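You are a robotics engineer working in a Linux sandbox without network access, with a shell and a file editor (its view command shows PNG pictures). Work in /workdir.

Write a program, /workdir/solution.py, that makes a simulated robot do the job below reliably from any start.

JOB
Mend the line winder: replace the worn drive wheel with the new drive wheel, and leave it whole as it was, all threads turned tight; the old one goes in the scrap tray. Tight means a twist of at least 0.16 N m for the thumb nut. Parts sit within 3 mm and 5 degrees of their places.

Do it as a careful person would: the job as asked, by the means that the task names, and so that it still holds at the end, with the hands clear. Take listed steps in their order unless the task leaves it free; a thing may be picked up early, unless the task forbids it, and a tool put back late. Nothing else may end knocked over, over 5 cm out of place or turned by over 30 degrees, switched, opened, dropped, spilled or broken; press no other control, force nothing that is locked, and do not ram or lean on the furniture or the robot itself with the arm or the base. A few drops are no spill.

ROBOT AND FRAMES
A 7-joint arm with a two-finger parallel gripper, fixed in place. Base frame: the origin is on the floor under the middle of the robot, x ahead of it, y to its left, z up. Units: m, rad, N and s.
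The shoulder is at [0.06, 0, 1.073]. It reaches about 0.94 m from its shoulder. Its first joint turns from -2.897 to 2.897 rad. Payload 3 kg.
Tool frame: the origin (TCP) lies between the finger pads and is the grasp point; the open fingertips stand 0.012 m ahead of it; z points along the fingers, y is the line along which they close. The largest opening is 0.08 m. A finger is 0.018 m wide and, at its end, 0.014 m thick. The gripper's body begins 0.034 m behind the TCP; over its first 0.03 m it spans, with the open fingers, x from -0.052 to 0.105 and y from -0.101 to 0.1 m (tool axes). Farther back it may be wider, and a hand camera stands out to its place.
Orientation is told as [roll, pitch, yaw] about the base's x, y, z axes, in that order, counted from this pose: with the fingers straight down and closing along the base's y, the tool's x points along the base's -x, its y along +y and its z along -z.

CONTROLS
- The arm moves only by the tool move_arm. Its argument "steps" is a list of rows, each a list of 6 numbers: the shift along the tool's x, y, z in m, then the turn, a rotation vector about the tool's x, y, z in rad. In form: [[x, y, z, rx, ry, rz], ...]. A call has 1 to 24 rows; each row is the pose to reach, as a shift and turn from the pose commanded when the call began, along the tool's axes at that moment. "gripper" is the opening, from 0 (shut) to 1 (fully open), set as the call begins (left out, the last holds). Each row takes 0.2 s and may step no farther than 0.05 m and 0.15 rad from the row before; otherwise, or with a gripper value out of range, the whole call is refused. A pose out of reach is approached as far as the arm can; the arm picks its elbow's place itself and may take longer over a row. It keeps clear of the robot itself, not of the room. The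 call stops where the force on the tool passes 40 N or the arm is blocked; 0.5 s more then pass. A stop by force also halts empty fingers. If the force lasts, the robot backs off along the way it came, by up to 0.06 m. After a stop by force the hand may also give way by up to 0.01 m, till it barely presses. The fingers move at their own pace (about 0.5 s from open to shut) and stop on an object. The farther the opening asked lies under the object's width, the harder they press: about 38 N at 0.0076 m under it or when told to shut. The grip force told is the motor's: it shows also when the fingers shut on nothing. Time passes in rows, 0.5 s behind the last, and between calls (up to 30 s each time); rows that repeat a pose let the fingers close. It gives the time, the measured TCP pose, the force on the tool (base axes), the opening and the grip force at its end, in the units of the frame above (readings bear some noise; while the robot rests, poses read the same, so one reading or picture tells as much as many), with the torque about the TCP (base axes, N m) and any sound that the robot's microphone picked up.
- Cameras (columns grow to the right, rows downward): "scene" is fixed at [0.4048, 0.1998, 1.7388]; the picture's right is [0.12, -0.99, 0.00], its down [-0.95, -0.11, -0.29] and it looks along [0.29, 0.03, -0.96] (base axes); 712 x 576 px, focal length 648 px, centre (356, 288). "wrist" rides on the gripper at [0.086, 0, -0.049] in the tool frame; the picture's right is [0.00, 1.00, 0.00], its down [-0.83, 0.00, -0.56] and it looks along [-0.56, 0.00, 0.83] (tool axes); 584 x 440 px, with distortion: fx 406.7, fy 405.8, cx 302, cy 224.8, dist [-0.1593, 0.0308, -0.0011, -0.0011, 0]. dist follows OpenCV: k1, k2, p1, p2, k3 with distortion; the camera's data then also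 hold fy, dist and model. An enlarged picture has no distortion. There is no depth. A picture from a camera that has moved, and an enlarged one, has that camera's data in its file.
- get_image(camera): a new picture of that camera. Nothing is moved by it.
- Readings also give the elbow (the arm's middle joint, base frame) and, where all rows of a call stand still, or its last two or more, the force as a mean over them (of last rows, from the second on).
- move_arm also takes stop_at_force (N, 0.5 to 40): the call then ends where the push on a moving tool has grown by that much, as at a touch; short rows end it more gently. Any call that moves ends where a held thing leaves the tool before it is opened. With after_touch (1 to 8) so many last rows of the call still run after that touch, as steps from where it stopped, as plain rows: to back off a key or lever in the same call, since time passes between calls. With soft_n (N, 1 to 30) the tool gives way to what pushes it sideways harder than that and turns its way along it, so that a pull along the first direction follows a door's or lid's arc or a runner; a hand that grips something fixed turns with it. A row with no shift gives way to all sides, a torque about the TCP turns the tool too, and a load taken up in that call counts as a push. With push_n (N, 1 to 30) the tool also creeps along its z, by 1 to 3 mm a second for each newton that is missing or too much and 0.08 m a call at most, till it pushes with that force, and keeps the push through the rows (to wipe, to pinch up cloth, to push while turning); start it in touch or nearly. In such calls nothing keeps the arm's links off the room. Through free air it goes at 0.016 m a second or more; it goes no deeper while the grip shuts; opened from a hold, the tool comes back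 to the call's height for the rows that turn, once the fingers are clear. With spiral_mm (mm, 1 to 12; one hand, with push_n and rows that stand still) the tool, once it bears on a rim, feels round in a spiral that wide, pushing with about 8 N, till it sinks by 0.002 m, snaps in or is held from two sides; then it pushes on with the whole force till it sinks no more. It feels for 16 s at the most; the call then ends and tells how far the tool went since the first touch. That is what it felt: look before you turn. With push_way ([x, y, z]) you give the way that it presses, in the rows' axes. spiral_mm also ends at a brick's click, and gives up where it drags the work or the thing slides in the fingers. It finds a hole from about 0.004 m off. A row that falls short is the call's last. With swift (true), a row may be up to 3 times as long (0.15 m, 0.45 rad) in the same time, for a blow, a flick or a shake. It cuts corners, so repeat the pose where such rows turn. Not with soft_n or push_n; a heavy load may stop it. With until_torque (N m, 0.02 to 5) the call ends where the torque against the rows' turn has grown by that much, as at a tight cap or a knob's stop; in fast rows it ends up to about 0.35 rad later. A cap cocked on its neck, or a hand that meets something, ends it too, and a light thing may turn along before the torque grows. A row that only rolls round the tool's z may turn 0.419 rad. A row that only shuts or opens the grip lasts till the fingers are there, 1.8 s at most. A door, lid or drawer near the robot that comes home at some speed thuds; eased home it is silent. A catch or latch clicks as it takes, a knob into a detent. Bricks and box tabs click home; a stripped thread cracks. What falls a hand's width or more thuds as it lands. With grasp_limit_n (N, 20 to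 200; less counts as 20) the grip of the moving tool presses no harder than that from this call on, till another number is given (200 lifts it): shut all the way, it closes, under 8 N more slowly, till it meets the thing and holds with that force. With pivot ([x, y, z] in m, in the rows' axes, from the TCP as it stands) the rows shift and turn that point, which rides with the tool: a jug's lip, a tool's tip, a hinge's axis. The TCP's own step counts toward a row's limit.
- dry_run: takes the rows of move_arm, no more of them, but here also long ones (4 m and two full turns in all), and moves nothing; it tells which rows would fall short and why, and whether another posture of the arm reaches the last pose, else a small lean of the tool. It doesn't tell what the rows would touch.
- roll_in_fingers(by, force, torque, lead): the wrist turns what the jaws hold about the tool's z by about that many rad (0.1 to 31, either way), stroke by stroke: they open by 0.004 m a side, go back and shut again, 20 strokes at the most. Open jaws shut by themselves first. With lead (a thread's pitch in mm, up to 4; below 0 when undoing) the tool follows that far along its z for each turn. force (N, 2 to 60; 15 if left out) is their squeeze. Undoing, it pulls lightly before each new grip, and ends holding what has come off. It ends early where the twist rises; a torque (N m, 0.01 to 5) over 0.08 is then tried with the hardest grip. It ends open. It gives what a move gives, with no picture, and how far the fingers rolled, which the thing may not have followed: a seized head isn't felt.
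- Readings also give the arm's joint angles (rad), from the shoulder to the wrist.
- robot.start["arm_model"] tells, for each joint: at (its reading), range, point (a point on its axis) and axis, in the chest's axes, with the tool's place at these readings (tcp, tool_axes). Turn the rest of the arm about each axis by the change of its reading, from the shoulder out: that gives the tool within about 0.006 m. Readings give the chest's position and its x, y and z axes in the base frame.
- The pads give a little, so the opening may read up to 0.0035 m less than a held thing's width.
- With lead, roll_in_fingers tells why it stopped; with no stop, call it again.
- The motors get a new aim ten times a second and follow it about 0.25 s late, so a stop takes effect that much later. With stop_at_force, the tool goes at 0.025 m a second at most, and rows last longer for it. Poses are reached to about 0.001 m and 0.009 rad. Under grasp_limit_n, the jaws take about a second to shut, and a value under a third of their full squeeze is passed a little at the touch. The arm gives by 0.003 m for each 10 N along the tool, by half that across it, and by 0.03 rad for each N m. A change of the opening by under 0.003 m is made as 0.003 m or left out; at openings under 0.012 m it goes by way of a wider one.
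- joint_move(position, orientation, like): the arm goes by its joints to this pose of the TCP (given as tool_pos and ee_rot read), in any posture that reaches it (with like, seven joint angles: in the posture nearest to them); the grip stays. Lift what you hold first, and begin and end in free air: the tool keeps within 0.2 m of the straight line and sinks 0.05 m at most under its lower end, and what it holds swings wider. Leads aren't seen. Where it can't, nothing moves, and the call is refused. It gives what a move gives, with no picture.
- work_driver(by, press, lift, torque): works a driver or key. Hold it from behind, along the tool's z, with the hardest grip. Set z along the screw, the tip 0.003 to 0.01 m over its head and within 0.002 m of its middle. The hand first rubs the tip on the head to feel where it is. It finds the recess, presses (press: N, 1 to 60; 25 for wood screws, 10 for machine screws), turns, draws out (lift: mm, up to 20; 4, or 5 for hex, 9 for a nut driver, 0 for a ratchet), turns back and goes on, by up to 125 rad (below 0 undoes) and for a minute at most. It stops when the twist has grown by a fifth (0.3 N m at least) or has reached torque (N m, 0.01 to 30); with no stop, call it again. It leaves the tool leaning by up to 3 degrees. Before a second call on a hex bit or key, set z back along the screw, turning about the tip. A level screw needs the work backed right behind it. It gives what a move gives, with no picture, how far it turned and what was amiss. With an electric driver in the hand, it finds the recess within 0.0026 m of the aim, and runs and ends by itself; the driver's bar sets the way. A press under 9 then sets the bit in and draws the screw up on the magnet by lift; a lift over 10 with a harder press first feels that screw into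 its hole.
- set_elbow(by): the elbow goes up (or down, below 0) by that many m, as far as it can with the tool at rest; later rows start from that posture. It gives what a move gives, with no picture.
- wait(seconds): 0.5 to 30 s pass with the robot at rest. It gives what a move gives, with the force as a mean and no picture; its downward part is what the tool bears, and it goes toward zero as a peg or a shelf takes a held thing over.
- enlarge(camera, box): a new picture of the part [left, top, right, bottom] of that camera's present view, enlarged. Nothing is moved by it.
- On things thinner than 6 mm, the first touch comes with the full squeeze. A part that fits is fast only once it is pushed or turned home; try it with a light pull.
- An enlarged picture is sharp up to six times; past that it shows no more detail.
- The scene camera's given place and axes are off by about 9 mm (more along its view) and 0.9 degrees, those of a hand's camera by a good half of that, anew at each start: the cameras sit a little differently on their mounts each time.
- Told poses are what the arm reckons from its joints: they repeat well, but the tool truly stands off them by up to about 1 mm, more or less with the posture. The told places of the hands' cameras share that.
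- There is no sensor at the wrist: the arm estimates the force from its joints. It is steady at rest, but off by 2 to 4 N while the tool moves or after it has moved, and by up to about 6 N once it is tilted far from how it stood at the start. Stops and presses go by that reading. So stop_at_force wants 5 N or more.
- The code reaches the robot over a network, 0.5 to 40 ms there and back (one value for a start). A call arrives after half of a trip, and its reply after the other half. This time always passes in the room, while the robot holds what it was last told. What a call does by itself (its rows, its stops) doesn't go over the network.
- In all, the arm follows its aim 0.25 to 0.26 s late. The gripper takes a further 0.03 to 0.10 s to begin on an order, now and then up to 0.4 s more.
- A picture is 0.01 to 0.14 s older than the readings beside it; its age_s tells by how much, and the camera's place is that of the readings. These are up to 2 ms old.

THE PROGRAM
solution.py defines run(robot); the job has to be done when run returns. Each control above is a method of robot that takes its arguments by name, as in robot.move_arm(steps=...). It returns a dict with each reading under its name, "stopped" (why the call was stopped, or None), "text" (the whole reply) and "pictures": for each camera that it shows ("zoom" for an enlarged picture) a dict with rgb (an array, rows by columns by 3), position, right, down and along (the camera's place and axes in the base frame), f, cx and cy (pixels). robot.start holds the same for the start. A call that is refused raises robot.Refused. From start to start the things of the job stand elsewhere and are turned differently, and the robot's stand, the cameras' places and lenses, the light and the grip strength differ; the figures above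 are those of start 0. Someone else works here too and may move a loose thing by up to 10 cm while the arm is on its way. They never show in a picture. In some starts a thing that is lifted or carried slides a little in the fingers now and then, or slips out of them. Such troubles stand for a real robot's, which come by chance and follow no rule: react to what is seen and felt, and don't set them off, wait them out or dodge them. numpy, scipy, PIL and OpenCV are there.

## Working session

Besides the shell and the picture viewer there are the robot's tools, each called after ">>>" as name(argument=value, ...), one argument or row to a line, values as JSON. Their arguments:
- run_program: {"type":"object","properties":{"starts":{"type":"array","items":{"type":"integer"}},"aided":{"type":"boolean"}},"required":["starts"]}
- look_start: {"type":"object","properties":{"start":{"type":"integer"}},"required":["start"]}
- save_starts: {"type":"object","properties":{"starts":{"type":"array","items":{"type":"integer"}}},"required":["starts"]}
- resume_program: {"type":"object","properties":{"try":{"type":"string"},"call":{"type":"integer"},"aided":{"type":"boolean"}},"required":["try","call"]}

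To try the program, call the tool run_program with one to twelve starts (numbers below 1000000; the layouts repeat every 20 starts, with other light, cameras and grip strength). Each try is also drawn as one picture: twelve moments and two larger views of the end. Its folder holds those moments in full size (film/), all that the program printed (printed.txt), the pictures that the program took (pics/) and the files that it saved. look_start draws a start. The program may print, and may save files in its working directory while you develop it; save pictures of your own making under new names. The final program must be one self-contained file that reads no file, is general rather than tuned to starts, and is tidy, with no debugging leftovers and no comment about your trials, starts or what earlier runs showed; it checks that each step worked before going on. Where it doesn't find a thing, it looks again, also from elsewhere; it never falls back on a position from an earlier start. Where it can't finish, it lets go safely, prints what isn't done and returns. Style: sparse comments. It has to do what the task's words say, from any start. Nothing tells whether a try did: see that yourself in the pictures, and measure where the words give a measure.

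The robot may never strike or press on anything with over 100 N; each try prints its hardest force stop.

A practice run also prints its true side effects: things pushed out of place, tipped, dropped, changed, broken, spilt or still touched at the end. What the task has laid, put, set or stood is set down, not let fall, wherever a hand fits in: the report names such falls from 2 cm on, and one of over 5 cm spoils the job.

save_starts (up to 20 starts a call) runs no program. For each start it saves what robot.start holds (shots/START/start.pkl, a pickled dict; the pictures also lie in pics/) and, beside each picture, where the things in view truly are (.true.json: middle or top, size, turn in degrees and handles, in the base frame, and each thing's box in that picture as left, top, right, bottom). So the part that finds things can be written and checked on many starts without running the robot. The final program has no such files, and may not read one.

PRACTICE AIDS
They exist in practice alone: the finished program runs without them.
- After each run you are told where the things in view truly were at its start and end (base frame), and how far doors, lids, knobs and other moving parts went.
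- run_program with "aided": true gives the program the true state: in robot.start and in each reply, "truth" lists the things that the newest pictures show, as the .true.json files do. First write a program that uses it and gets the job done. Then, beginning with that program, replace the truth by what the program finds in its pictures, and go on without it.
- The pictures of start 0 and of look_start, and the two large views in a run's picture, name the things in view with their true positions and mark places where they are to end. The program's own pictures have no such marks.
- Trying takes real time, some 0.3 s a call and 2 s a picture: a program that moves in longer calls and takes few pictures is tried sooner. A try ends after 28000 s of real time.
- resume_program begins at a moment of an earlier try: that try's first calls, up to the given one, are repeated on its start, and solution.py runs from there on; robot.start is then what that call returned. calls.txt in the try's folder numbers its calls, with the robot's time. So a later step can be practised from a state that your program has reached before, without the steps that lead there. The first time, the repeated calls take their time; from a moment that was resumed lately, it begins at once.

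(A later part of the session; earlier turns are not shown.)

```bash
cd /workdir; cat src/f_job.py
```

```text
# ---------------------------------------------------------------- the job

FINGER_ROOM, MARGIN = .022, .012
# Turn from the arm's bearing, pitch and height over the spindle's tip.
CALIBRATION_VIEWS = ((3.1, .7, .07), (2.4, 0, .045), (1.2, 0, .1), (0, 0, .045), (0, -.4, .06), (-1.3, .3, .09),
                     (-1.3, 0, .045))


class Job:
    def __init__(self, robot):
        self.robot, self.arm, self.bench = robot, Arm(robot), None
        self.last_seen, self.bad_poses = {}, []
        self.handy, self.tight = True, False

    # ------------------------------------------------------------ moving among the things

    def gaps(self, poses, opening, load=None):
        points, radii = hand_balls(opening)
        if load:
            points, radii = np.r_[points, load.hull], np.r_[radii, np.zeros(len(load.hull))]
        points = poses[:, None, :3] + points @ attitude(poses[:, 3:]).transpose(0, 2, 1)
        return self.bench.gaps(np.concatenate([points, wrist_of(poses)[0][:, None]], 1), np.r_[radii, .07])

    def route(self, goal):
        """Up, across and down, at the lowest height that keeps the hand and its load clear."""
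        arm = self.arm
        stops = [arm.pose, goal]
        if abs(goal[3] - arm.pose[3]) > .5:     # swinging round while leaning would flip the wrist
            stops[1:1] = [pose * [1, 1, 1, 1, 0, 0] for pose in stops]
        for z in max(arm.p[2], goal[2], self.bench.level + (0 if arm.held else .09)) + np.arange(0, .25, .0125):
            way = [shifted(pose, Z * (z - pose[2])) for pose in stops]
            if self.gaps(path_through(way, .012), arm.width, arm.held).min() > MARGIN:
                break
        return *way, goal

    def travel(self, goal):
        self.arm.go(*self.route(goal), pace=.02 if self.arm.held else .03)

    def choose(self, poses, costs, opening, least):
        """The index of the cheapest pose that the arm reaches from above with the least gap given, or None."""
        short = wrist_of(poses)[1]
        costs = costs + 2 * np.maximum(short + .015, 0) + .05 * np.maximum(off_middle(poses) - 2.4, 0)
        costs += .004 * abs(poses[:, 3] - self.arm.pose[3])
        for bad in self.bad_poses:
            costs += .2 * (norm(flat(poses[:, :3] - bad[:3])) < .03) * (abs(poses[:, 3] - bad[3]) < .3)
        fit = np.flatnonzero((short < .001) & (off_middle(poses) < YAW_SWING))
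        fit = fit[costs[fit].argsort()]
        for batch in np.array_split(fit, len(fit) // 150 + 1) if len(fit) else ():
            gaps = np.min([self.gaps(shifted(poses[batch], Z * lift), opening) for lift in (0, .015, .035, .06)], 0)
            ranks = (costs[batch] + 200 * (np.maximum(.02 - gaps, 0) ** 2).sum(1)).argsort()
            for k in batch[ranks][gaps[ranks].min(1) > least][:6]:
                if self.arm.can_reach(*self.route(shifted(poses[k], Z * .06)), poses[k]):
                    return k
        return None

    def view_of(self, target, distance, pitch):
        options = grid(distance + np.array([0, .05, .12]), around(18))
        poses = np.array([self.arm.viewpoint(target, d, yaw, pitch) for d, yaw in options])
        k = self.choose(poses, options[:, 0], self.arm.width, MARGIN)
        return self.arm.look() if k is None else self.arm.glance(*self.route(poses[k]))

    def back_off(self):
        """Lifts the hand out from among the things."""
        arm, bench = self.arm, self.bench
        height = bench.tip + .015 if norm(flat(arm.p - bench.spindle)) < .06 else bench.ground(arm.p) + .04
        with suppress(Mishap):
            arm.feel(shifted(arm.pose, Z * max(height - arm.bottom, .01)), .008, 20)

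    def unwind(self):
        """Sets a flipped wrist right, high above the bench."""
        arm, side = self.arm, bearing(self.arm.p - SHOULDER)
        if abs(arm.reply['joint angles'][4]) > 2:
            place = flat(SHOULDER) + .5 * heading(side) + Z * (self.bench.level + .4)
            with suppress(Mishap):
                arm.go(shifted(arm.pose, Z * (place[2] - arm.p[2])), np.r_[place, arm.pose[3:]])
            with suppress(Mishap):
                arm.call(self.robot.joint_move, position=place.tolist(), orientation=[0, 0, side],
                         like=[side, 0, 0, 2, 0, 1.2, 0])

    # ------------------------------------------------------------ the survey

    def overview(self, target):
        arm = self.arm
        pose = arm.viewpoint(target, .38, bearing(target - SHOULDER) + np.pi, rad(27))
        return arm.glance(shifted(pose, Z * max(arm.p[2] - pose[2], 0)), pose)

    def sightings(self):
        """Guesses at the crank's place: from the first pictures, then from a sweep of the hand's camera."""
        arm = self.arm
        for picture in self.robot.start['pictures'].values():
            yield find_crank(View(picture))
        height, ahead = arm.p[2] + .05, bearing(arm.p - SHOULDER)
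        for side in ahead + np.array([0, .6, 1.2, -.6, -1.2]):
            yield find_crank(arm.glance(pose_of(flat(SHOULDER) + .5 * heading(side) + Z * height, attitude([side, 0, 0]))))
            yield find_crank(View(self.robot.get_image(camera='scene')['pictures']['scene']))

    def find_winder(self):
        for guess in self.sightings():
            view = None if guess is None else self.overview(guess)
            crank = view and find_crank(view)
            if crank is None:
                continue
            self.arm.tint = view.balance(crank + np.concatenate([circle(r, 0, 60)[0] for r in (.12, .14, .16)]))
            places = crank + CRANK_GAP * heading(around(180))
            merits = [sum(best_shift([view], standing(shape, p), np.zeros((1, 3)))[0] for shape in (SPOOL, NUT))
                      for p in places]
            if max(merits) > 1:
                return view, places[np.argmax(merits)], crank
        raise Trouble('the line winder was not found')

    def calibrate(self, views, spindle, crank):
        """Fits the camera's mount and the winder's place to all pictures at once."""
        offset, R = self.arm.mount

        def build(x):
            self.arm.mount = offset + x[:3], R @ turn(x[3:6])
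            for view in views:
                view.mount_on(self.arm.mount)
            return [standing(shape, x[6:9]) for shape in STACK[1:]] + [standing(CRANK, np.r_[x[9:], x[8]])]

        sigma = [.007] * 3 + [.01] * 8
        x = adjust(views, build, np.r_[np.zeros(6), spindle, crank[:2]], sigma, (.024, .016, .008), marker=place_marks)
        x = adjust(views, build, x, sigma, (12, 8, 8, 5, 5, 3, 3, 2))
        bodies = build(x)
        good = min(agreement(views, body, [b for b in bodies if b is not body]) for body in bodies) > .38
        return good, x[6:9], np.r_[x[9:], x[8]]

    def survey(self):
        view, spindle, crank = self.find_winder()
        along = unit(crank - spindle)
        views = [view, self.overview(spindle + .3 * along), self.overview(spindle - .15 * along)]
        for twist in (0, .25):
            for side, pitch, height in CALIBRATION_VIEWS:
                R = attitude([bearing(spindle - SHOULDER) + side + twist, pitch, 0])
                views.append(self.arm.glance(pose_of(spindle + Z * (SPINDLE.height + height), R)))
            good, spindle, crank = self.calibrate(views, spindle, crank)
            if good:
                break
        else:
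            raise Trouble('the parts on the spindle were not recognised')
        bench = self.bench = Bench(spindle, crank)
        bench.find_knob(views)
        bench.find_tray(views[:3], bench.bodies())
        bench.find_card(views[:4])
        bench.map_room(views[:4])
        self.last_seen[NEW] = spindle - .15 * along
        for score, wheel in self.candidates(NEW, views[:3])[:1]:
            if score > .4 and wheel.upright:
                bench.parts[NEW] = bench.settled(wheel)

    # ------------------------------------------------------------ finding loose things

    def candidates(self, shape, views):
        """Where a part may lie, by pictures from afar: (agreement, body), the best first."""
        bench, found = self.bench, []
        others = bench.bodies(but=shape)
        axes = [Z, *heading(around(12))] + ([] if shape.two_way else [-Z])
        for view in views:
            size = view.f[0] * shape.radius / (view.eye[2] - bench.level)
            seeds = [uv for uv in view.blobs(shape.paint, size, 40)
                     if bench.shows_top(view.eye, view.onto_plane(uv, bench.level + shape.height / 2)[0])]
            for uv in seeds[:10]:
                ground = bench.ground(view.onto_plane(uv, bench.level + .04)[0])
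                place = view.onto_plane(uv, ground + shape.height / 2)[0]
                guesses = [Body(shape, place, axis).set_on(ground) for axis in axes]
                found.append(match([view], guesses, grid(span(.022, .002), span(.022, .002), [0]),
                                   [.003, .003, .004, .1, .1, .1], others, tries=2))
            found.append(match([view], [standing(shape, bench.spindle)], grid([0], [0], np.arange(0, .02, .002)),
                               [.001, .001, .002, 0, 0, 0], others))
        return sorted((f for f in found if self.plausible(f[1])), key=lambda f: -f[0])

    def plausible(self, body):
        clash = min(thing.gap(body.pos[None])[0] for thing in self.bench.bodies(but=body.shape)) < .003
        return body.lowest > self.bench.level - .006 and (not clash or self.bench.on_spindle(body))

    def examine(self, guess):
        """The whole pose of a part, from two close pictures: (agreement, body)."""
        shape = guess.shape
        views = [self.view_of(guess.pos, .18, pitch) for pitch in (rad(40), 0)]
        tilts = rad([30, 60, 90] if shape.two_way else [30, 60, 90, 120, 150])
        axes = [Z, -Z, *(heading(a) * np.sin(tilt) + Z * np.cos(tilt) for tilt, a in grid(tilts, around(12)))]
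        guesses = [guess] + [Body(shape, guess.pos, axis) for axis in axes]
        shifts = grid(span(.008, .002), span(.008, .002), span(.012, .003))
        others, sigma = self.bench.bodies(but=shape), [.003] * 3 + [.2] * 3
        _, body = match(views, guesses, shifts, sigma, others, tries=6)
        score, body = polish(views, body, sigma, others)
        axis = -body.axis if shape.two_way and body.axis[2] < 0 else body.axis
        return score, self.bench.settled(Body(shape, body.pos, axis))

    def search(self, shape):
        bench, tried = self.bench, []
        hint = flat(self.last_seen[shape]) + Z * bench.level
        for along, back in ((0, 0), (-.2, 0), (.2, 0), (0, .1), (0, -.1), (.4, 0), (-.35, 0), (0, 0)):
            view = self.view_of(hint + along * bench.along + back * bench.back, .33, rad(30))
            for score, guess in self.candidates(shape, [view])[:2]:
                if score > .25 and all(norm(guess.pos - p) > .004 for p in tried):
                    tried.append(guess.pos)
                    score, body = self.examine(guess)
                    if score > .35 and self.plausible(body):
                        return body
        raise Trouble(f'the {shape.name} was not found')

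    def locate(self, shape):
        if shape not in self.bench.parts:
            self.bench.parts[shape] = self.search(shape)
        return self.bench.parts[shape]

    def confirm(self, shape):
        """Looks whether a part is still about where it is believed to be, and refines its place."""
        body = self.bench.parts[shape]
        score, body = match([self.arm.look()], [body], grid(span(.012, .001), span(.012, .001), [0]),
                            [.003, .003, 0] + [0 if body.upright else .02] * 3, self.bench.bodies(but=shape))
        if score < .3:
            raise Mishap(f'the {shape.name} is not where it was')
        self.bench.parts[shape] = body
        return body

    def check_grip(self):
        """Measures how the held part sits in the fingers, where it may have slid down."""
        arm = self.arm
        views, others, sigma = [arm.look()], self.bench.bodies(), [.0005, .0005, .001, 0, 0, 0]
        guesses = [arm.load.moved(-Z * slide) for slide in np.arange(-.003, .013, .003)]
        kept = polish(views, arm.load, sigma, others)
        slid = match(views, guesses, grid([0], [0], span(.002, .0005)), sigma, others)
        score, body = slid if slid[0] > kept[0] + .06 else kept
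        if score > .25:
            arm.held = body.seen_from(arm.p, arm.R)

    def look_for_tray(self):
        bench = self.bench
        hint = bench.spindle + .3 * bench.along if bench.tray is None else bench.tray.pos
        for along in (0, -.12, .12, -.45):
            view = self.view_of(flat(hint) + Z * bench.level + along * bench.along, .33, rad(27))
            if bench.find_tray([view], bench.bodies()):
                return
        raise Trouble('the scrap tray was not found')

    # ------------------------------------------------------------ picking up

    def working_grips(self, body):
        """Poses that hold a part as it is held on the spindle."""
        shape, frame = body.shape, frame_on(body.axis)
        R = frame @ attitude(grid(around(48), [shape.lean], [0]))
        point = body.foot + body.axis * shape.hold[0]
        return pose_of(point - R[..., 2] * (.002 if shape.lean else 0), R)

    def other_grips(self, body):
        """Poses that hold a part anyhow, each with the tilt that is left when it is set down again."""
        options = grid(bearing(body.axis) + around(24), around(72) - np.pi, (0, .004, .008))
        spin, lean, back = options.T
        R = frame_on(body.axis) @ attitude(np.c_[spin, lean, np.zeros(len(spin))])
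        poses = pose_of(body.foot + body.axis * body.shape.waist[0] - R[..., 2] * back[:, None], R)
        if body.shape.two_way:
            lean = (lean + np.pi / 2 - rad(8)) % np.pi - np.pi / 2 + rad(8)
        left = abs(lean - np.clip(lean, rad(-28), rad(45)))
        easy = (abs(poses[:, 4] - rad(8)) < rad(52)) & (abs(poses[:, 5]) < rad(25))
        return poses[easy], (left + .03 * abs(poses[:, 4]) + .1 * abs(poses[:, 5]) + 4 * back)[easy]

    def plan_grip(self, body):
        """(pose, width between the fingers, whether it is the working grip)."""
        shape = body.shape
        poses = self.working_grips(body)
        poses = poses[(abs(poses[:, 4] - shape.lean) < rad(25)) & (abs(poses[:, 5]) < rad(20))]
        if len(poses) and body.axis[2] > 0:
            threaded = shape is NUT and self.bench.on_spindle(body)
            k = self.choose(poses, .02 * off_middle(poses) * threaded, shape.hold[1] + FINGER_ROOM, -.0005)
            if k is not None:
                return poses[k], shape.hold[1], True
        poses, costs = self.other_grips(body)
        k = self.choose(poses, costs, shape.waist[1] + FINGER_ROOM, .001)
        if k is None:
            raise Obstructed(f'the {shape.name} lies where the hand cannot take it')
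        return poses[k], shape.waist[1], False

    def approach(self, body, pose):
        """Brings the open fingers down around a part, taking aim twice on the way."""
        arm, bench = self.arm, self.bench
        height = max(.05, bench.tip + .03 - pose[2]) if bench.on_spindle(body) else .06
        self.travel(shifted(pose, Z * height))
        for lower, pace in ((.02, .005), (0, .003)):
            seen = self.confirm(body.shape)
            pose, body = shifted(pose, flat(seen.pos - body.pos)), seen
            arm.settle(shifted(pose, Z * height))
            height = lower
            if arm.feel(shifted(pose, Z * height), pace) and arm.p[2] > pose[2] + .002:
                raise Obstructed('the hand met something on its way down')
        return body

    def unscrew(self, nut):
        """Turns the nut back to the start of its thread and a little more; gives where it then is."""
        arm, start, lead = self.arm, self.bench.level + THREAD_START, THREAD_PITCH / (2 * np.pi)
        left = max(start - nut.foot[2], 0) / lead
        while left > -7:
            if 'come off' in arm.screw(-min(left + 9, 16), .5):
                return Body(NUT, arm.p - Z * (NUT.hold[0] - NUT.height / 2))
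            left -= max(-arm.reply['fingers rolled'], 2)
            nut = Body(NUT, nut.pos).set_on(start - max(left, 0) * lead)
            arm.settle(np.r_[nut.foot + Z * NUT.hold[0], arm.pose[3], 0, 0])
        return nut

    def pick(self, body):
        arm, bench, shape = self.arm, self.bench, body.shape
        pose, width, self.handy = self.plan_grip(body)
        threaded = bench.on_spindle(body)
        arm.open(width + FINGER_ROOM)
        body = self.approach(body, pose)
        if threaded and shape is NUT:
            body = self.unscrew(body)
        arm.shut()
        if abs(arm.grip - width) > .003:
            arm.open(width + FINGER_ROOM)
            raise Mishap(f'the fingers missed the {shape.name}')
        del bench.parts[shape]
        held = body.seen_from(arm.p, arm.R)
        arm.held = Body(shape, held.pos * [1, 0, 1], unit(held.axis * [1, 0, 1]))
        if not threaded:
            arm.rise(.025, pace=.008)
        elif arm.feel(shifted(arm.pose, Z * (bench.tip + .015 - arm.load.lowest)), .005, 15):
            arm.open(width + FINGER_ROOM)
            raise Mishap(f'the {shape.name} sticks on the spindle')
        self.check_grip()

    # ------------------------------------------------------------ setting down

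    def lower(self, to):
        """Lowers the load till it touches something; gives how far above the given height it then is."""
        arm = self.arm
        free = arm.bottom - to - .008
        if not (free > .002 and arm.feel(shifted(arm.pose, -Z * free), .005)):
            arm.feel(shifted(arm.pose, Z * (to - .008 - arm.bottom)), .0015, 5)
        if arm.bottom > to + .003:
            self.check_grip()
        return arm.bottom - to

    def release(self, rest):
        arm, bench, body = self.arm, self.bench, self.arm.load
        arm.open(arm.grip + FINGER_ROOM)
        self.last_seen[body.shape] = body.pos
        arm.rise(max(.05, bench.tip + .03 - arm.p[2]) if bench.on_spindle(body) else .05, pace=.012)
        if body.upright:
            bench.parts[body.shape] = Body(body.shape, body.pos).set_on(rest)
            self.confirm(body.shape)

    def placings(self, feet, pitches):
        """Poses that put the load's lowest point at the given places, and the load's tilt in each."""
        held = self.arm.held
        options = grid(np.arange(len(feet)), around(36), pitches)
        which, R = options[:, 0].astype(int), attitude(np.c_[options[:, 1:], np.zeros(len(options))])
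        under = flat(R @ held.pos) + Z * (R[:, 2] @ self.arm.tips.T).min(1)[:, None]
        return pose_of(feet[which] - under, R), which, held.shape.tilt(R @ held.axis)

    def level_pitch(self):
        """The pitch at which the load stands upright."""
        axis = self.arm.held.axis
        if self.arm.held.shape.two_way and axis[2] > 0:
            axis = -axis
        return np.arctan2(axis[0], -axis[2])

    def set_down(self, feet, costs):
        arm = self.arm
        pitch = self.level_pitch()
        pitches = [pitch] if self.handy else np.unique(np.clip(pitch, *rad([[-42, -36, -30, -24], [56, 50, 44, 38]])))
        poses, which, tilts = self.placings(feet, pitches)
        k = self.choose(poses, costs[which] + tilts, arm.grip + FINGER_ROOM, -.001)
        if k is None:
            raise Obstructed(f'there is no place to set the {arm.held.shape.name} down')
        rest = feet[which[k], 2]
        self.travel(shifted(poses[k], Z * .03))
        if self.lower(rest) > .008:
            self.bench.room[norm(flat(self.bench.cells - arm.load.pos)) < .05] = 0
            raise Mishap('something is in the way')
        self.release(rest)

    def park(self):
        self.set_down(*self.bench.spots(self.arm.held.shape, self.arm.p if self.handy else self.bench.spindle))

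    def scrap(self):
        self.set_down(flat(self.bench.tray.pos)[None] + Z * (self.bench.level + TRAY_FLOOR), np.zeros(1))

    def thread_on(self):
        """Lowers the load over the spindle onto its seat."""
        arm, bench, shape = self.arm, self.bench, self.arm.held.shape
        rest = bench.level + (THREAD_START if shape is NUT else shape.seat)
        poses, _, _ = self.placings(flat(bench.spindle)[None] + Z * rest, [self.level_pitch()])
        k = self.choose(poses, .02 * off_middle(poses) * (shape is NUT), arm.grip + FINGER_ROOM, -.004)
        if k is None:
            raise Obstructed('the hand cannot get at the spindle')
        self.travel(shifted(poses[k], Z * (bench.tip + .018 - rest)))
        self.check_grip()
        R = attitude(poses[k, 3:])
        over = pose_of(flat(bench.spindle) + Z * (bench.tip + .008 + shape.height / 2) - R @ arm.held.pos, R)
        arm.go(over, pace=.005)
        arm.settle(over)
        entered = shifted(over, Z * (max(rest - .003, bench.tip - .012) - arm.load.lowest))
        if arm.feel(entered, .0015, 5) and arm.load.lowest > bench.tip - (.005 if shape is NUT else .009):
            arm.move([[0] * 6] * 6, push_n=7, spiral_mm=5, push_way=(arm.R.T @ -Z).tolist())
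        if self.lower(rest) > (.0035 if shape is NUT else .01):
            raise Mishap(f'the {shape.name} does not go down the spindle')
        self.release(rest)

    def fasten(self):
        """Starts the nut on its thread, takes it anew about the spindle's axis and turns it tight."""
        arm, bench = self.arm, self.bench
        self.thread_on()
        pose = pose_of(bench.spindle + Z * (THREAD_START + NUT.hold[0]), attitude([arm.pose[3], 0, 0]))
        self.travel(shifted(pose, Z * .02))
        arm.feel(pose, .003)
        arm.settle(pose)
        risen = any('rose to the torque' in arm.screw(31, 1.5 * TIGHT) for _ in range(5))
        arm.rise(.05, pace=.012)
        home = standing(NUT, bench.spindle)
        score, nut = self.examine(home)
        if not (risen and score > .35 and norm(nut.pos - home.pos) < .003):
            raise Mishap('the thumb nut is not tight on its seat')
        bench.parts[NUT], self.tight = nut, True

    # ------------------------------------------------------------ the steps

    def parked(self, body):
        return body.upright and body.lowest < self.bench.level + .003

    def scrapped(self, body):
        self.look_for_tray()
        return self.bench.in_tray(body.pos, .01) and body.lowest < self.bench.level + TRAY_FLOOR + .004

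    def seated(self, body):
        return self.bench.on_spindle(body) and body.lowest < self.bench.level + body.shape.seat + .003

    def bring(self, shape, deliver, arrived):
        """Takes a part from wherever it is to where it belongs, starting anew after each mishap."""
        arm, parts = self.arm, self.bench.parts
        for _ in range(12):
            try:
                if arm.held:
                    self.park()
                body = self.locate(shape)
                if arrived(body):
                    return
                self.pick(body)
                deliver() if self.handy or shape is WORN else self.park()
            except Mishap as reason:
                print(f'Trying again: {reason}.')
                self.last_seen[shape] = parts.pop(shape).pos if shape in parts else arm.p
                self.back_off()
                if isinstance(reason, Obstructed):
                    self.bad_poses.append(arm.pose)
                    self.unwind()
        raise Trouble(f'the {shape.name} could not be put in its place')

    def steps(self):
        """What is to be done, in its order: (words, action, arguments)."""
        return [('find the winder', self.survey, ()),
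                *((f'take the {s.name} off', self.bring, (s, self.park, self.parked)) for s in (NUT, DISC, SPOOL)),
                ('scrap the worn drive wheel', self.bring, (WORN, self.scrap, self.scrapped)),
                *((f'put the {s.name} on', self.bring, (s, self.thread_on, self.seated)) for s in (NEW, SPOOL, DISC)),
                ('turn the thumb nut tight', self.bring, (NUT, self.fasten, lambda nut: self.tight))]

    def withdraw(self):
        """Sets down whatever is still held and takes the hand away."""
        arm = self.arm
        with suppress(Trouble):
            if arm.held:
                self.park()
        with suppress(Trouble):
            if arm.held:
                rest = self.bench.ground(arm.load.pos)
                self.lower(rest)
                self.release(rest)
        with suppress(Trouble):
            arm.rise(.08, pace=.015)


def run(robot):
    job = Job(robot)
    steps = job.steps()
    try:
        while steps:
            _, action, arguments = steps[0]
            action(*arguments)
            del steps[0]
        print('The line winder is mended.')
    except Trouble as reason:
        print(f'Giving up: {reason}. Not done: {", ".join(words for words, _, _ in steps)}.')
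    finally:
        job.withdraw()
```

```bash
cd /workdir; cat dev/trace.py dev/drop.py dev/lg dev/last.py dev/lib.py dev/data.py dev/ed.py; ls; ls runs | tail -30 2>/dev/null; ls */ | head -80
```

```text
import pickle, sys, time, traceback
_log = open('log.txt', 'w'); _state = dict(t=0, truth={}, shots=[], depth=0, calls=0)
def L(*a): print('%5.0f #%d' % (_state['t'], _state['calls']), '  ' * _state['depth'], *a, file=_log, flush=True)
def _f(v, n=3): return '[' + ' '.join(('%.' + str(n) + 'f') % x for x in v) + ']'
def _b(b):
    T = _state['truth'].get(b.shape.name)
    e = '' if not T else ' err' + _f((b.pos - T['centre']) * 1e3, 1) + ' ttilt %s' % T.get('tilt')
    return '%s %s tilt %.0f%s' % (b.shape.name.split()[0], _f(b.pos, 4), np.degrees(tilt_of(b.axis)), e)
def _s(x):
    if isinstance(x, Body): return _b(x)
    if isinstance(x, Shape): return x.name
    if isinstance(x, np.ndarray): return _f(x.ravel()) if x.size < 7 else 'arr%d' % len(x)
    if isinstance(x, (tuple, list)): return '(' + ', '.join(_s(y) for y in x[:4]) + ')'
    if isinstance(x, float): return '%.4f' % x
    return str(x)[:30] if isinstance(x, (str, int, bool, np.integer, np.bool_, type(None))) else ''
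class _Robot:
    def __init__(s, r): s.r = r; s.start = r.start; s.Refused = r.Refused
    def __getattr__(s, n):
        def call(**k):
            o = getattr(s.r, n)(**k); _state['calls'] += 1
            if 'time_s' in o: _state['t'] = o['time_s']
            if n == 'get_image': _state['truth'] = {t['name']: t for t in o.get('truth', [])}
            tail = o['text'].split('chest axes')[-1].split('\n', 1)[1:] if 'chest axes' in o['text'] else ''
            if 'joint angles' in o: _state['q'] = o['joint angles']; abs(o['joint angles'][4]) > 1.9 and L('Q5', o['joint angles'])
            if n == 'dry_run' and 'short' in o['text']: L('DRY', o['text'][:150])
            elif n not in ('get_image', 'dry_run') and (o.get('stopped') or tail or n != 'move_arm' or 'until_torque' in k):
                L('!', n, o['tool_pos'], o['ee_rot'], 'F', o['contact_force'], 'T', o['ft_torque'], 'w', o['grip_width'], str(tail)[:230])
            return o
        return call
def _wrap(cls, name, brief=False):
    f = getattr(cls, name) if cls else globals()[name]
    def g(*a, **k):
        args = a[1:] if cls else ()
        if not brief: L(name, *[_s(x) for x in args]); _state['depth'] += 1
        try: r = f(*a, **k)
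        except Exception as e:
            if not brief: _state['depth'] -= 1
            L(name, 'RAISED', type(e).__name__, e); raise
        if not brief: _state['depth'] -= 1
        if r is not None and not (name == 'match' and _state.get('quiet')): L(name, '->', _s(r))
        return r
    setattr(cls, name, g) if cls else globals().__setitem__(name, g)
_cand = Job.candidates
def _c(*a):
    _state['quiet'] = True; r = _cand(*a); _state['quiet'] = False; return r
Job.candidates = _c
for n in 'survey search examine pick park scrap thread_on fasten back_off look_for_tray withdraw'.split(): _wrap(Job, n)
for n in 'candidates plan_grip lower calibrate'.split(): _wrap(Job, n, True)
_wrap(None, 'match', True)
_wrap(Bench, 'find_tray', True)
_look = Arm.look
def _l(self):
    v = _look(self)
    _state['shots'].append(dict(pose=self.pose, w=self.width, mount=self.mount, tint=self.tint, truth=_state['truth'], call=_state['calls'], tag=sys._getframe(1).f_code.co_name, held=None if not self.held else (self.held.shape.name, self.held.pos, self.held.axis)))
    pickle.dump(_state['shots'], open('shots.pkl', 'wb')); return v
Arm.look = _l
_run = run
def run(robot):
    try: _run(_Robot(robot))
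    except Exception: L(traceback.format_exc()); raise
    L('END')

_travel = Job.travel; _dropped = set(); _rng = []
def _t(self, goal):
    arm = self.arm
    if not _rng: _rng.append(np.random.default_rng(int(abs(arm.mount[0]).sum() * 1e7)))
    key = arm.held and (arm.held.shape.name, WORN in self.bench.parts and not self.bench.on_spindle(self.bench.parts[WORN]))
    if key and key not in _dropped and not (key[0].startswith('worn') and len([k for k in _dropped if k[0] == key[0]])):
        _dropped.add(key)
        path = path_through([arm.pose, *self.route(goal)], .012)
        way = np.cumsum(norm(np.diff(np.r_[arm.pose[None], path][:, :3], axis=0)))
        n = int(np.searchsorted(way, _rng[0].uniform(0, way[-1]))) + 1
        first = max(n - 3, 0)
        if first: arm.go(*self.route(goal)[:0], *path[:first][::2], pace=.03)
        arm.go(path[first])
        L('DROP', key, 'from', _f(arm.load.pos), 'rel spindle', _f(arm.load.pos - self.bench.spindle), 'tilt %.0f' % np.degrees(tilt_of(arm.load.axis)))
        arm.held = None
        arm.note(self.robot.move_arm(steps=arm.rows(path[first:first + 4]), gripper=min((arm.grip + .03) / .08, 1)))
        raise Mishap('test drop')
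    _travel(self, goal)
Job.travel = _t
def _fasten(self): self.thread_on(); self.tight = True
Job.fasten = _fasten
#!/bin/bash
# usage: lg run from to
sed 's/stopped: //; s/the force on the tool changed by as much as was asked.*/TOUCH/; s/; the commanded pose.*//; s/ T \[[^]]*\]//; s/ ttilt/ tt/g; s/would fall short: //' runs/$1/log.txt | awk -v a=${2:-0} -v b=${3:-99999} '$1>=a && $1<=b' | cut -c1-${4:-170}
exec(open('dev/data.py').read().split('M={')[0]); exec('def shots'+open('dev/data.py').read().split('def shots')[1].split('def items')[0])
import sys
ims=[]
for a in sys.argv[1:]:
    r,k=a.split(':'); S=shots('runs/'+r)
    s,f=S[int(k)] if int(k)<0 else [x for x in S if x[0]['call']>=int(k)][0]
    ims.append(np.array(Image.open(f).convert('RGB')))
sheet(ims,2)
import glob,pickle,json,time
for f in sorted(glob.glob('/workdir/src/*.py')): exec(compile(open(f).read(),f,'exec'))
def overlay(view,bodies,half=90,K=3,centre=None):
    im=cv2.resize(view.rgb,None,fx=K,fy=K,interpolation=cv2.INTER_CUBIC)
    for b in bodies:
        P,_=view.outline(b,[o for o in bodies if o is not b])
        for p in view.project(b.to_world(P)): cv2.circle(im,tuple(int(round(a)) for a in (p+.5)*K-.5),1,(0,255,255),-1)
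    c=view.project(bodies[0].pos) if centre is None else centre
    c=np.clip(c,half,view.size-half)
    return cv2.getRectSubPix(im,(int(2*half*K),int(2*half*K)),tuple(float(a) for a in c*K))
def sheet(ims,cols,name='/workdir/pics/a.png'):
    h=max(i.shape[0] for i in ims); w=max(i.shape[1] for i in ims)
    W=np.zeros((h*((len(ims)+cols-1)//cols),w*cols,3),np.uint8)
    for k,i in enumerate(ims): W[(k//cols)*h:(k//cols)*h+i.shape[0],(k%cols)*w:(k%cols)*w+i.shape[1]]=i
    cv2.imwrite(name,W[:,:,::-1])
import os
from scipy.optimize import least_squares
from PIL import Image
def load(run,mount=None):
    """the wrist views of a run, in order"""
    SH=pickle.load(open(run+'/shots.pkl','rb')); out=[]
    files=sorted((f for f in glob.glob(run+'/pics/*_wrist.png') if not os.path.basename(f).startswith('000')),key=lambda f:int(os.path.basename(f).split('_')[0]))
    for s,f in zip(SH,files):
        pic=json.load(open(f[:-4]+'.json')); pic['rgb']=np.array(Image.open(f).convert('RGB'))
        v=View(pic,(s['pose'][:3],attitude(s['pose'][3:])),mount or s['mount'],s['w'],s.get('tint',np.zeros(2))); v.shot=s; v.file=f; out.append(v)
    return out
np.set_printoptions(suppress=True,precision=4,linewidth=160)
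SHAPES={s.name:s for s in (NUT,DISC,SPOOL,NEW,WORN)}
exec(open('dev/lib.py').read())
import collections
M={**pickle.load(open('dev/mounts0.pkl','rb')),**pickle.load(open('dev/mounts1.pkl','rb'))}
def shots(run):
    SH=pickle.load(open(run+'/shots.pkl','rb'))
    files=sorted((f for f in glob.glob(run+'/pics/*_wrist.png') if not os.path.basename(f).startswith('000')),key=lambda f:int(os.path.basename(f).split('_')[0]))
    return list(zip(SH,files))
def view(s,f,m=None):
    pic=json.load(open(f[:-4]+'.json')); pic['rgb']=np.array(Image.open(f).convert('RGB'))
    v=View(pic,(s['pose'][:3],attitude(s['pose'][3:])),m or s['mount'],s['w'],s['tint']); v.shot=s; return v
def items(tags=('confirm','check_grip'),names=None):
  for r,(m,s,c) in M.items():
    V=shots(r); Tsp=[h['truth']['wound spool']['centre'] for h,f in V if 'wound spool' in h['truth']][0]
    off=s-np.r_[Tsp[:2],.74]; n=collections.Counter()
    for h,f in V[10:]:
        tag=h['tag']; p=h['pose'][:3]
        if tag not in tags: continue
        tr={k:Body(SHAPES[k],np.array(t['centre'])+off) for k,t in h['truth'].items() if k in SHAPES and t.get('tilt',0)<3}
        if not tr: continue
        k=min(tr,key=lambda k:norm(tr[k].foot+Z*SHAPES[k].hold[0]-p)+9*(bool(h['held']) and h['held'][0]!=k))
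        if norm(flat(tr[k].pos-p))>.008 or (h['held'] and h['held'][0]!=k) or (names and k.split()[0] not in names): continue
        n[k,tag]+=1
        if n[k,tag]>8: continue
        yield r[5:],view(h,f,m),tag,tr[k],[b for j,b in tr.items() if j!=k]+[standing(SPINDLE,s),standing(CRANK,c)]
def sub(f, a, b):
    f = '/workdir/src/' + f
    s = open(f).read(); assert s.count(a) == 1, (f, s.count(a), a); open(f, 'w').write(s.replace(a, b))
dev
pics
runs
shots
solution.py
src
start0
008_start16
008_start17
008_start18
008_start19
008_start3
008_start4
008_start6
008_start9
009_start0
009_start13
009_start16
009_start19
010_start16
011_start18
012_start101
012_start102
012_start103
012_start104
012_start105
012_start106
012_start13
012_start16
013_start107
013_start108
013_start109
013_start110
013_start111
013_start112
013_start114
013_start115
dev/:
base.py
cal0.pkl
cal8.pkl
data.py
drop.py
e0.npy
e1.npy
e1.py
e2.py
e3.py
e4.py
e5.py
e6.py
ed.py
last.py
lg
lib.py
meas.py
meas2.py
mont.py
mounts0.pkl
mounts1.pkl
s1.py
s2.py
sh.py
src_old
t1.py
t10.py
t11.py
t12.py
t13.py
t14.py
t2.py
t3.py
t4.py
t5.py
t6.py
t7.py
t8.py
t9.py
trace.py
vis.py

pics/:
a.png
b.png
m0.png
m1.png
m2.png
m3.png
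m4.png

runs/:
002_start0
003_start2
004_start0
005_start1
005_start3
005_start4
005_start5
005_start6
005_start7
005_start8
005_start9
006_start0
007_start0
008_start1
008_start10
008_start13
008_start15
008_start16
008_start17
008_start18
008_start19
008_start3
008_start4
008_start6
008_start9
009_start0
```

```bash
cd /workdir; ls runs/013_start110; cat runs/013_start110/printed.txt; dev/lg 013_start110 0 9999 150 | grep -v "match ->" | head -150
```

```text
calls.txt
film
film.png
log.txt
pics
printed.txt
shots.pkl
solution.py
Trying again: test drop.
Trying again: test drop.
Trying again: test drop.
Trying again: test drop.
Trying again: test drop.
Trying again: test drop.
Trying again: test drop.
Trying again: test drop.
The line winder is mended.
    0 #0  survey
   34 #21    calibrate -> (True, [0.633 0.194 0.740], [0.559 0.268 0.740])
   34 #21    find_tray -> True
   34 #21    candidates -> ((0.9358, new [0.8064 0.1034 0.7527] tilt 1 err[0.4 -1.6 -0.3] tt 0), (0.9336, new [0.8067 0.1032 0.7523] tilt 1 err[0.7 -1
   34 #21  pick thumb [0.6330 0.1938 0.8655] tilt 0 err[-0.0 -0.2 0.5] tt 0
   34 #22    plan_grip -> ([0.633 0.194 0.872 1.047 0.000 0.000], 0.0290, True)
  121 #33    ! roll_in_fingers [0.633, 0.1948, 0.8761] [0.007, 0.005, -2.087] F [-1.0, 0.3, 0.2] w 0.0456 ['fingers rolled: -15.708\nstrokes: 6']
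  194 #36    ! roll_in_fingers [0.6327, 0.1945, 0.879] [0.007, 0.01, -2.082] F [-0.2, 1.9, -0.4] w 0.0445 ['fingers rolled: -15.708\nstrokes: 6']
  239 #39    ! roll_in_fingers [0.6326, 0.1952, 0.8841] [0.003, 0.004, -2.082] F [-0.8, 1.6, -0.4] w 0.0289 ['fingers rolled: -9.425\nstrokes: 4\nit h
  242 #42  park
  244 #45    DROP ('thumb nut', False) from [0.639 0.193 0.897] rel spindle [0.006 -0.001 0.157] tilt 0
  245 #46  park RAISED Mishap test drop
  245 #46  back_off
  246 #47  search thumb nut
  249 #50    candidates -> ((0.8098, thumb [0.7727 0.1330 0.7425] tilt 3 err[0.7 -0.0 -4.5] tt 180), (0.8081, thumb [0.7726 0.1331 0.7428] tilt 3 err[
  249 #50    examine thumb [0.7727 0.1330 0.7425] tilt 3 err[0.7 -0.0 -4.5] tt 180
  267 #58    examine -> (0.7457, thumb [0.7730 0.1323 0.7475] tilt 0 err[1.0 -0.7 0.5] tt 180)
  267 #58  search -> thumb [0.7730 0.1323 0.7475] tilt 0 err[1.0 -0.7 0.5] tt 180
  267 #58  pick clamp [0.6330 0.1938 0.8525] tilt 0 err[-0.0 -0.2 0.5] tt 0
  267 #59    plan_grip -> ([0.633 0.194 0.860 -1.178 0.000 0.000], 0.0365, True)
  283 #72  park
  289 #75    DROP ('clamp disc', False) from [0.659 0.144 0.895] rel spindle [0.026 -0.050 0.155] tilt 0
  290 #76    ! move_arm [0.6621, 0.1342, 0.9031] [0.001, 0.0, 1.117] F [-1.2, 1.4, 0.7] w 0.0666 ['heard: thud']
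  290 #76  park RAISED Mishap test drop
  290 #76  back_off
  291 #77  search clamp disc
  294 #80    candidates -> ((0.7645, clamp [0.7002 0.0993 0.7479] tilt 8 err[-0.8 0.3 1.9] tt 180), (0.7236, clamp [0.6996 0.0994 0.7506] tilt 4 err[-
  294 #80    examine clamp [0.7002 0.0993 0.7479] tilt 8 err[-0.8 0.3 1.9] tt 180
  307 #87    examine -> (0.7772, clamp [0.7009 0.0988 0.7465] tilt 0 err[-0.1 -0.2 0.5] tt 180)
  307 #87  search -> clamp [0.7009 0.0988 0.7465] tilt 0 err[-0.1 -0.2 0.5] tt 180
  307 #87  pick wound [0.6330 0.1938 0.8215] tilt 0 err[-0.0 -0.2 0.5] tt 0
  307 #88    plan_grip -> ([0.633 0.193 0.830 -1.178 0.750 0.000], 0.0435, True)
  326 #101  park
  330 #104    DROP ('wound spool', False) from [0.746 0.265 0.818] rel spindle [0.113 0.071 0.078] tilt 0
  331 #105  park RAISED Mishap test drop
  331 #105  back_off
  332 #106  search wound spool
  334 #109    candidates -> ((0.0982, wound [0.6334 0.1933 0.8187] tilt 0 err[-166.6 -107.7 53.7] tt 0))
  345 #113    candidates -> ((0.8171, wound [0.7993 0.3016 0.7667] tilt 1 err[-0.7 0.6 1.7] tt 0), (0.0000, wound [0.6330 0.1938 0.8215] tilt 0 err[-1
  345 #113    examine wound [0.7993 0.3016 0.7667] tilt 1 err[-0.7 0.6 1.7] tt 0
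  355 #120    examine -> (0.6721, wound [0.8004 0.3020 0.7655] tilt 0 err[0.4 1.0 0.5] tt 0)
  355 #120  search -> wound [0.8004 0.3020 0.7655] tilt 0 err[0.4 1.0 0.5] tt 0
  355 #120  look_for_tray
  361 #123    find_tray -> True
  361 #123  pick worn [0.6330 0.1938 0.7835] tilt 0 err[-0.0 -0.2 0.5] tt 0
  361 #124    plan_grip -> ([0.634 0.193 0.803 -0.654 0.750 0.000], 0.0230, True)
  385 #137  scrap
  390 #140    DROP ('worn drive wheel', False) from [0.396 0.389 0.890] rel spindle [-0.237 0.195 0.150] tilt 0
  391 #141    ! move_arm [0.3969, 0.3868, 0.8758] [-0.007, 0.745, -0.7] F [1.1, 0.6, 0.7] w 0.0527 ['heard: thud']
  391 #141  scrap RAISED Mishap test drop
  391 #141  back_off
  392 #142  search worn drive wheel
  394 #145    candidates -> ((0.3428, worn [0.4148 0.5916 0.7616] tilt 103 err[18.8 202.6 4.6] tt 0), (0.2983, worn [0.3898 0.5640 0.7640] tilt 102 er
  394 #145    examine worn [0.4148 0.5916 0.7616] tilt 103 err[18.8 202.6 4.6] tt 0
  409 #152    examine -> (0.1515, worn [0.4074 0.5928 0.7509] tilt 94 err[11.4 203.8 -6.1] tt 0)
  409 #152    examine worn [0.3898 0.5640 0.7640] tilt 102 err[-6.2 175.0 7.0] tt 0
  416 #158    examine -> (0.1589, worn [0.3863 0.5708 0.7536] tilt 106 err[-9.7 181.8 -3.4] tt 0)
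  422 #161    candidates -> ((0.4610, worn [0.4028 0.3808 0.7583] tilt 172 err[6.8 -8.2 1.3] tt 0), (0.4415, worn [0.3784 0.3275 0.7685] tilt 87 err[-
  422 #161    examine worn [0.4028 0.3808 0.7583] tilt 172 err[6.8 -8.2 1.3] tt 0
  429 #167    examine -> (0.5833, worn [0.3947 0.3901 0.7575] tilt 0 err[-1.3 1.1 0.5] tt 0)
  429 #167  search -> worn [0.3947 0.3901 0.7575] tilt 0 err[-1.3 1.1 0.5] tt 0
  429 #167  look_for_tray
  433 #170    find_tray -> True
  433 #170  pick new [0.8064 0.1034 0.7535] tilt 0 err[0.4 -1.6 0.5] tt 0
  433 #171    plan_grip -> ([0.805 0.104 0.773 2.880 0.750 0.000], 0.0230, True)
  444 #177    Q5 [-0.33, 0.993, 0.557, 1.573, -1.913, 0.539, -1.332]
  445 #179    Q5 [-0.328, 0.997, 0.557, 1.567, -1.908, 0.539, -1.337]
  446 #180    Q5 [-0.328, 0.997, 0.557, 1.567, -1.908, 0.539, -1.337]
  448 #181    Q5 [-0.314, 1.037, 0.541, 1.536, -1.946, 0.527, -1.3]
  449 #182    Q5 [-0.314, 1.037, 0.539, 1.538, -1.948, 0.527, -1.299]
  450 #184  thread_on
  461 #188    DROP ('new drive wheel', True) from [0.672 0.178 0.923] rel spindle [0.039 -0.016 0.183] tilt 43
  462 #189    ! move_arm [0.6442, 0.1877, 0.9365] [0.004, -0.002, -0.492] F [-0.2, -0.3, -1.3] w 0.053 ['heard: thud']
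  462 #189  thread_on RAISED Mishap test drop
  462 #189  back_off
  463 #190  search new drive wheel
  466 #193    candidates -> ((0.6151, new [0.8436 0.1513 0.7549] tilt 1 err[0.6 0.3 1.9] tt 0), (0.0740, new [0.6335 0.1955 0.7872] tilt 0 err[-209.5 
  466 #193    examine new [0.8436 0.1513 0.7549] tilt 1 err[0.6 0.3 1.9] tt 0
  480 #200    examine -> (0.6681, new [0.8445 0.1525 0.7535] tilt 0 err[1.5 1.5 0.5] tt 0)
  480 #200  search -> new [0.8445 0.1525 0.7535] tilt 0 err[1.5 1.5 0.5] tt 0
  480 #200  pick new [0.8445 0.1525 0.7535] tilt 0 err[1.5 1.5 0.5] tt 0
  480 #201    plan_grip -> ([0.844 0.154 0.773 2.094 0.750 0.000], 0.0230, True)
  499 #214  thread_on
  523 #224    ! move_arm [0.6333, 0.1937, 0.8028] [0.002, 0.744, -0.693] F [1.0, 1.1, 0.3] w 0.0224 ["stopped in row 9: TOUCH
  524 #225    ! move_arm [0.6333, 0.1937, 0.8028] [0.002, 0.744, -0.693] F [1.2, 1.4, 0.4] w 0.0224 ["stopped in row 3: TOUCH
  524 #225    lower -> -0.0001
  527 #228  pick wound [0.8004 0.3020 0.7655] tilt 0 err[0.4 1.0 0.5] tt 0
  527 #229    plan_grip -> ([0.801 0.301 0.774 -1.440 0.750 0.000], 0.0435, True)
  545 #243  thread_on
  548 #246    DROP ('wound spool', True) from [0.800 0.302 0.918] rel spindle [0.167 0.108 0.178] tilt 0
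  549 #247    ! move_arm [0.7711, 0.2813, 0.9259] [0.007, 0.752, -1.4] F [-1.2, 0.7, -0.1] w 0.0731 ['heard: thud']
  549 #247  thread_on RAISED Mishap test drop
  549 #247  back_off
  550 #248  search wound spool
  552 #251    candidates -> ((0.1374, wound [0.6330 0.1937 0.8219] tilt 0 err[-167.0 -107.3 56.9] tt 0))
  564 #256    candidates -> ((0.7283, wound [0.8006 0.3005 0.7690] tilt 2 err[0.6 -0.5 4.0] tt 0), (0.0000, wound [0.6330 0.1938 0.8215] tilt 0 err[-1
  564 #256    examine wound [0.8006 0.3005 0.7690] tilt 2 err[0.6 -0.5 4.0] tt 0
  575 #263    examine -> (0.6821, wound [0.8006 0.3020 0.7655] tilt 0 err[0.6 1.0 0.5] tt 0)
  575 #263  search -> wound [0.8006 0.3020 0.7655] tilt 0 err[0.6 1.0 0.5] tt 0
  575 #263  pick wound [0.8006 0.3020 0.7655] tilt 0 err[0.6 1.0 0.5] tt 0
  575 #264    plan_grip -> ([0.801 0.301 0.774 -1.440 0.750 0.000], 0.0435, True)
  595 #278  thread_on
  611 #287    ! move_arm [0.6335, 0.1926, 0.8299] [0.0, 0.763, -1.222] F [-2.9, 1.6, 1.0] w 0.0432 ["stopped in row 7: TOUCH
  612 #288    ! move_arm [0.6334, 0.1926, 0.8299] [0.0, 0.763, -1.223] F [-2.9, 1.3, 1.5] w 0.0432 ["stopped in row 3: TOUCH
  612 #288    lower -> 0.0003
  615 #291  pick clamp [0.7009 0.0988 0.7465] tilt 0 err[-0.1 -0.2 0.5] tt 180
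  615 #292    plan_grip -> ([0.701 0.099 0.754 -0.262 0.000 0.000], 0.0365, True)
  632 #305  thread_on
  635 #308    DROP ('clamp disc', True) from [0.687 0.118 0.898] rel spindle [0.054 -0.076 0.158] tilt 0
  636 #309    ! move_arm [0.6673, 0.1463, 0.9068] [0.007, -0.002, -0.221] F [1.1, 1.4, -1.0] w 0.0666 ['heard: thud']
  636 #309  thread_on RAISED Mishap test drop
  636 #309  back_off
  637 #310  search clamp disc
  640 #313    candidates -> ((0.8259, clamp [0.6902 0.1174 0.7433] tilt 5 err[1.2 0.4 -2.7] tt 180), (0.8223, clamp [0.6901 0.1175 0.7438] tilt 5 err[
  640 #313    examine clamp [0.6902 0.1174 0.7433] tilt 5 err[1.2 0.4 -2.7] tt 180
  646 #319    examine -> (0.7798, clamp [0.6900 0.1174 0.7465] tilt 0 err[1.0 0.4 0.5] tt 180)
  646 #319  search -> clamp [0.6900 0.1174 0.7465] tilt 0 err[1.0 0.4 0.5] tt 180
  646 #319  pick clamp [0.6900 0.1174 0.7465] tilt 0 err[1.0 0.4 0.5] tt 180
  646 #320    plan_grip -> ([0.690 0.117 0.754 2.225 0.000 0.000], 0.0365, True)
  666 #334  thread_on
  677 #341    ! move_arm [0.6335, 0.1944, 0.8598] [0.0, 0.005, 2.265] F [-1.2, 1.0, 0.1] w 0.0371 ["stopped in row 8: TOUCH
  679 #342    ! move_arm [0.6333, 0.194, 0.8598] [-0.002, 0.005, 2.265] F [-0.6, 1.1, 0.1] w 0.0371 ["stopped in row 4: TOUCH
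  679 #342    lower -> -0.0002
  681 #345  pick thumb [0.7730 0.1323 0.7475] tilt 0 err[1.0 -0.7 0.5] tt 180
  681 #346    plan_grip -> ([0.773 0.132 0.754 2.225 0.000 0.000], 0.0290, True)
  695 #358  thread_on
  699 #361    DROP ('thumb nut', True) from [0.687 0.169 0.900] rel spindle [0.054 -0.025 0.159] tilt 0
  700 #362    ! move_arm [0.6543, 0.1836, 0.906] [-0.004, 0.0, 1.222] F [-0.5, 1.6, -0.3] w 0.0588 ['heard: thud']
  700 #362  thread_on RAISED Mishap test drop
  700 #362  back_off
  701 #363  search thumb nut
  704 #366    candidates -> ((0.0989, thumb [0.6338 0.1933 0.8683] tilt 0 err[-81.2 47.3 121.3] tt 0))
  707 #369    candidates -> ((0.8700, thumb [0.7154 0.1467 0.7475] tilt 1 err[0.4 0.7 0.5] tt 0), (0.8693, thumb [0.7154 0.1467 0.7475] tilt 1 err[0.4
  707 #369    examine thumb [0.7154 0.1467 0.7475] tilt 1 err[0.4 0.7 0.5] tt 0
  714 #375    examine -> (0.6091, thumb [0.7157 0.1454 0.7475] tilt 0 err[0.7 -0.6 0.5] tt 0)
  714 #375  search -> thumb [0.7157 0.1454 0.7475] tilt 0 err[0.7 -0.6 0.5] tt 0
  714 #375  pick thumb [0.7157 0.1454 0.7475] tilt 0 err[0.7 -0.6 0.5] tt 0
  714 #376    plan_grip -> ([0.716 0.145 0.754 2.094 0.000 0.000], 0.0290, True)
  730 #389  thread_on
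  741 #396    ! move_arm [0.6326, 0.1943, 0.8807] [-0.004, 0.005, 1.049] F [1.7, 0.6, 0.8] w 0.0289 ["stopped in row 13: TOUCH
  742 #397    ! move_arm [0.6326, 0.1943, 0.8807] [-0.002, 0.005, 1.049] F [1.5, 0.5, 0.6] w 0.0289 ["stopped in row 3: TOUCH
  744 #398    ! move_arm [0.6326, 0.1943, 0.8807] [-0.002, 0.005, 1.049] F [1.4, 0.7, 1.1] w 0.0289 ["stopped in row 3: TOUCH
  745 #399    ! move_arm [0.6326, 0.1943, 0.8807] [-0.002, 0.005, 1.049] F [1.4, 0.5, 0.6] w 0.0289 ["stopped in row 3: TOUCH
  745 #399    lower -> 0.0009
  747 #402  withdraw
  749 #403  END
```

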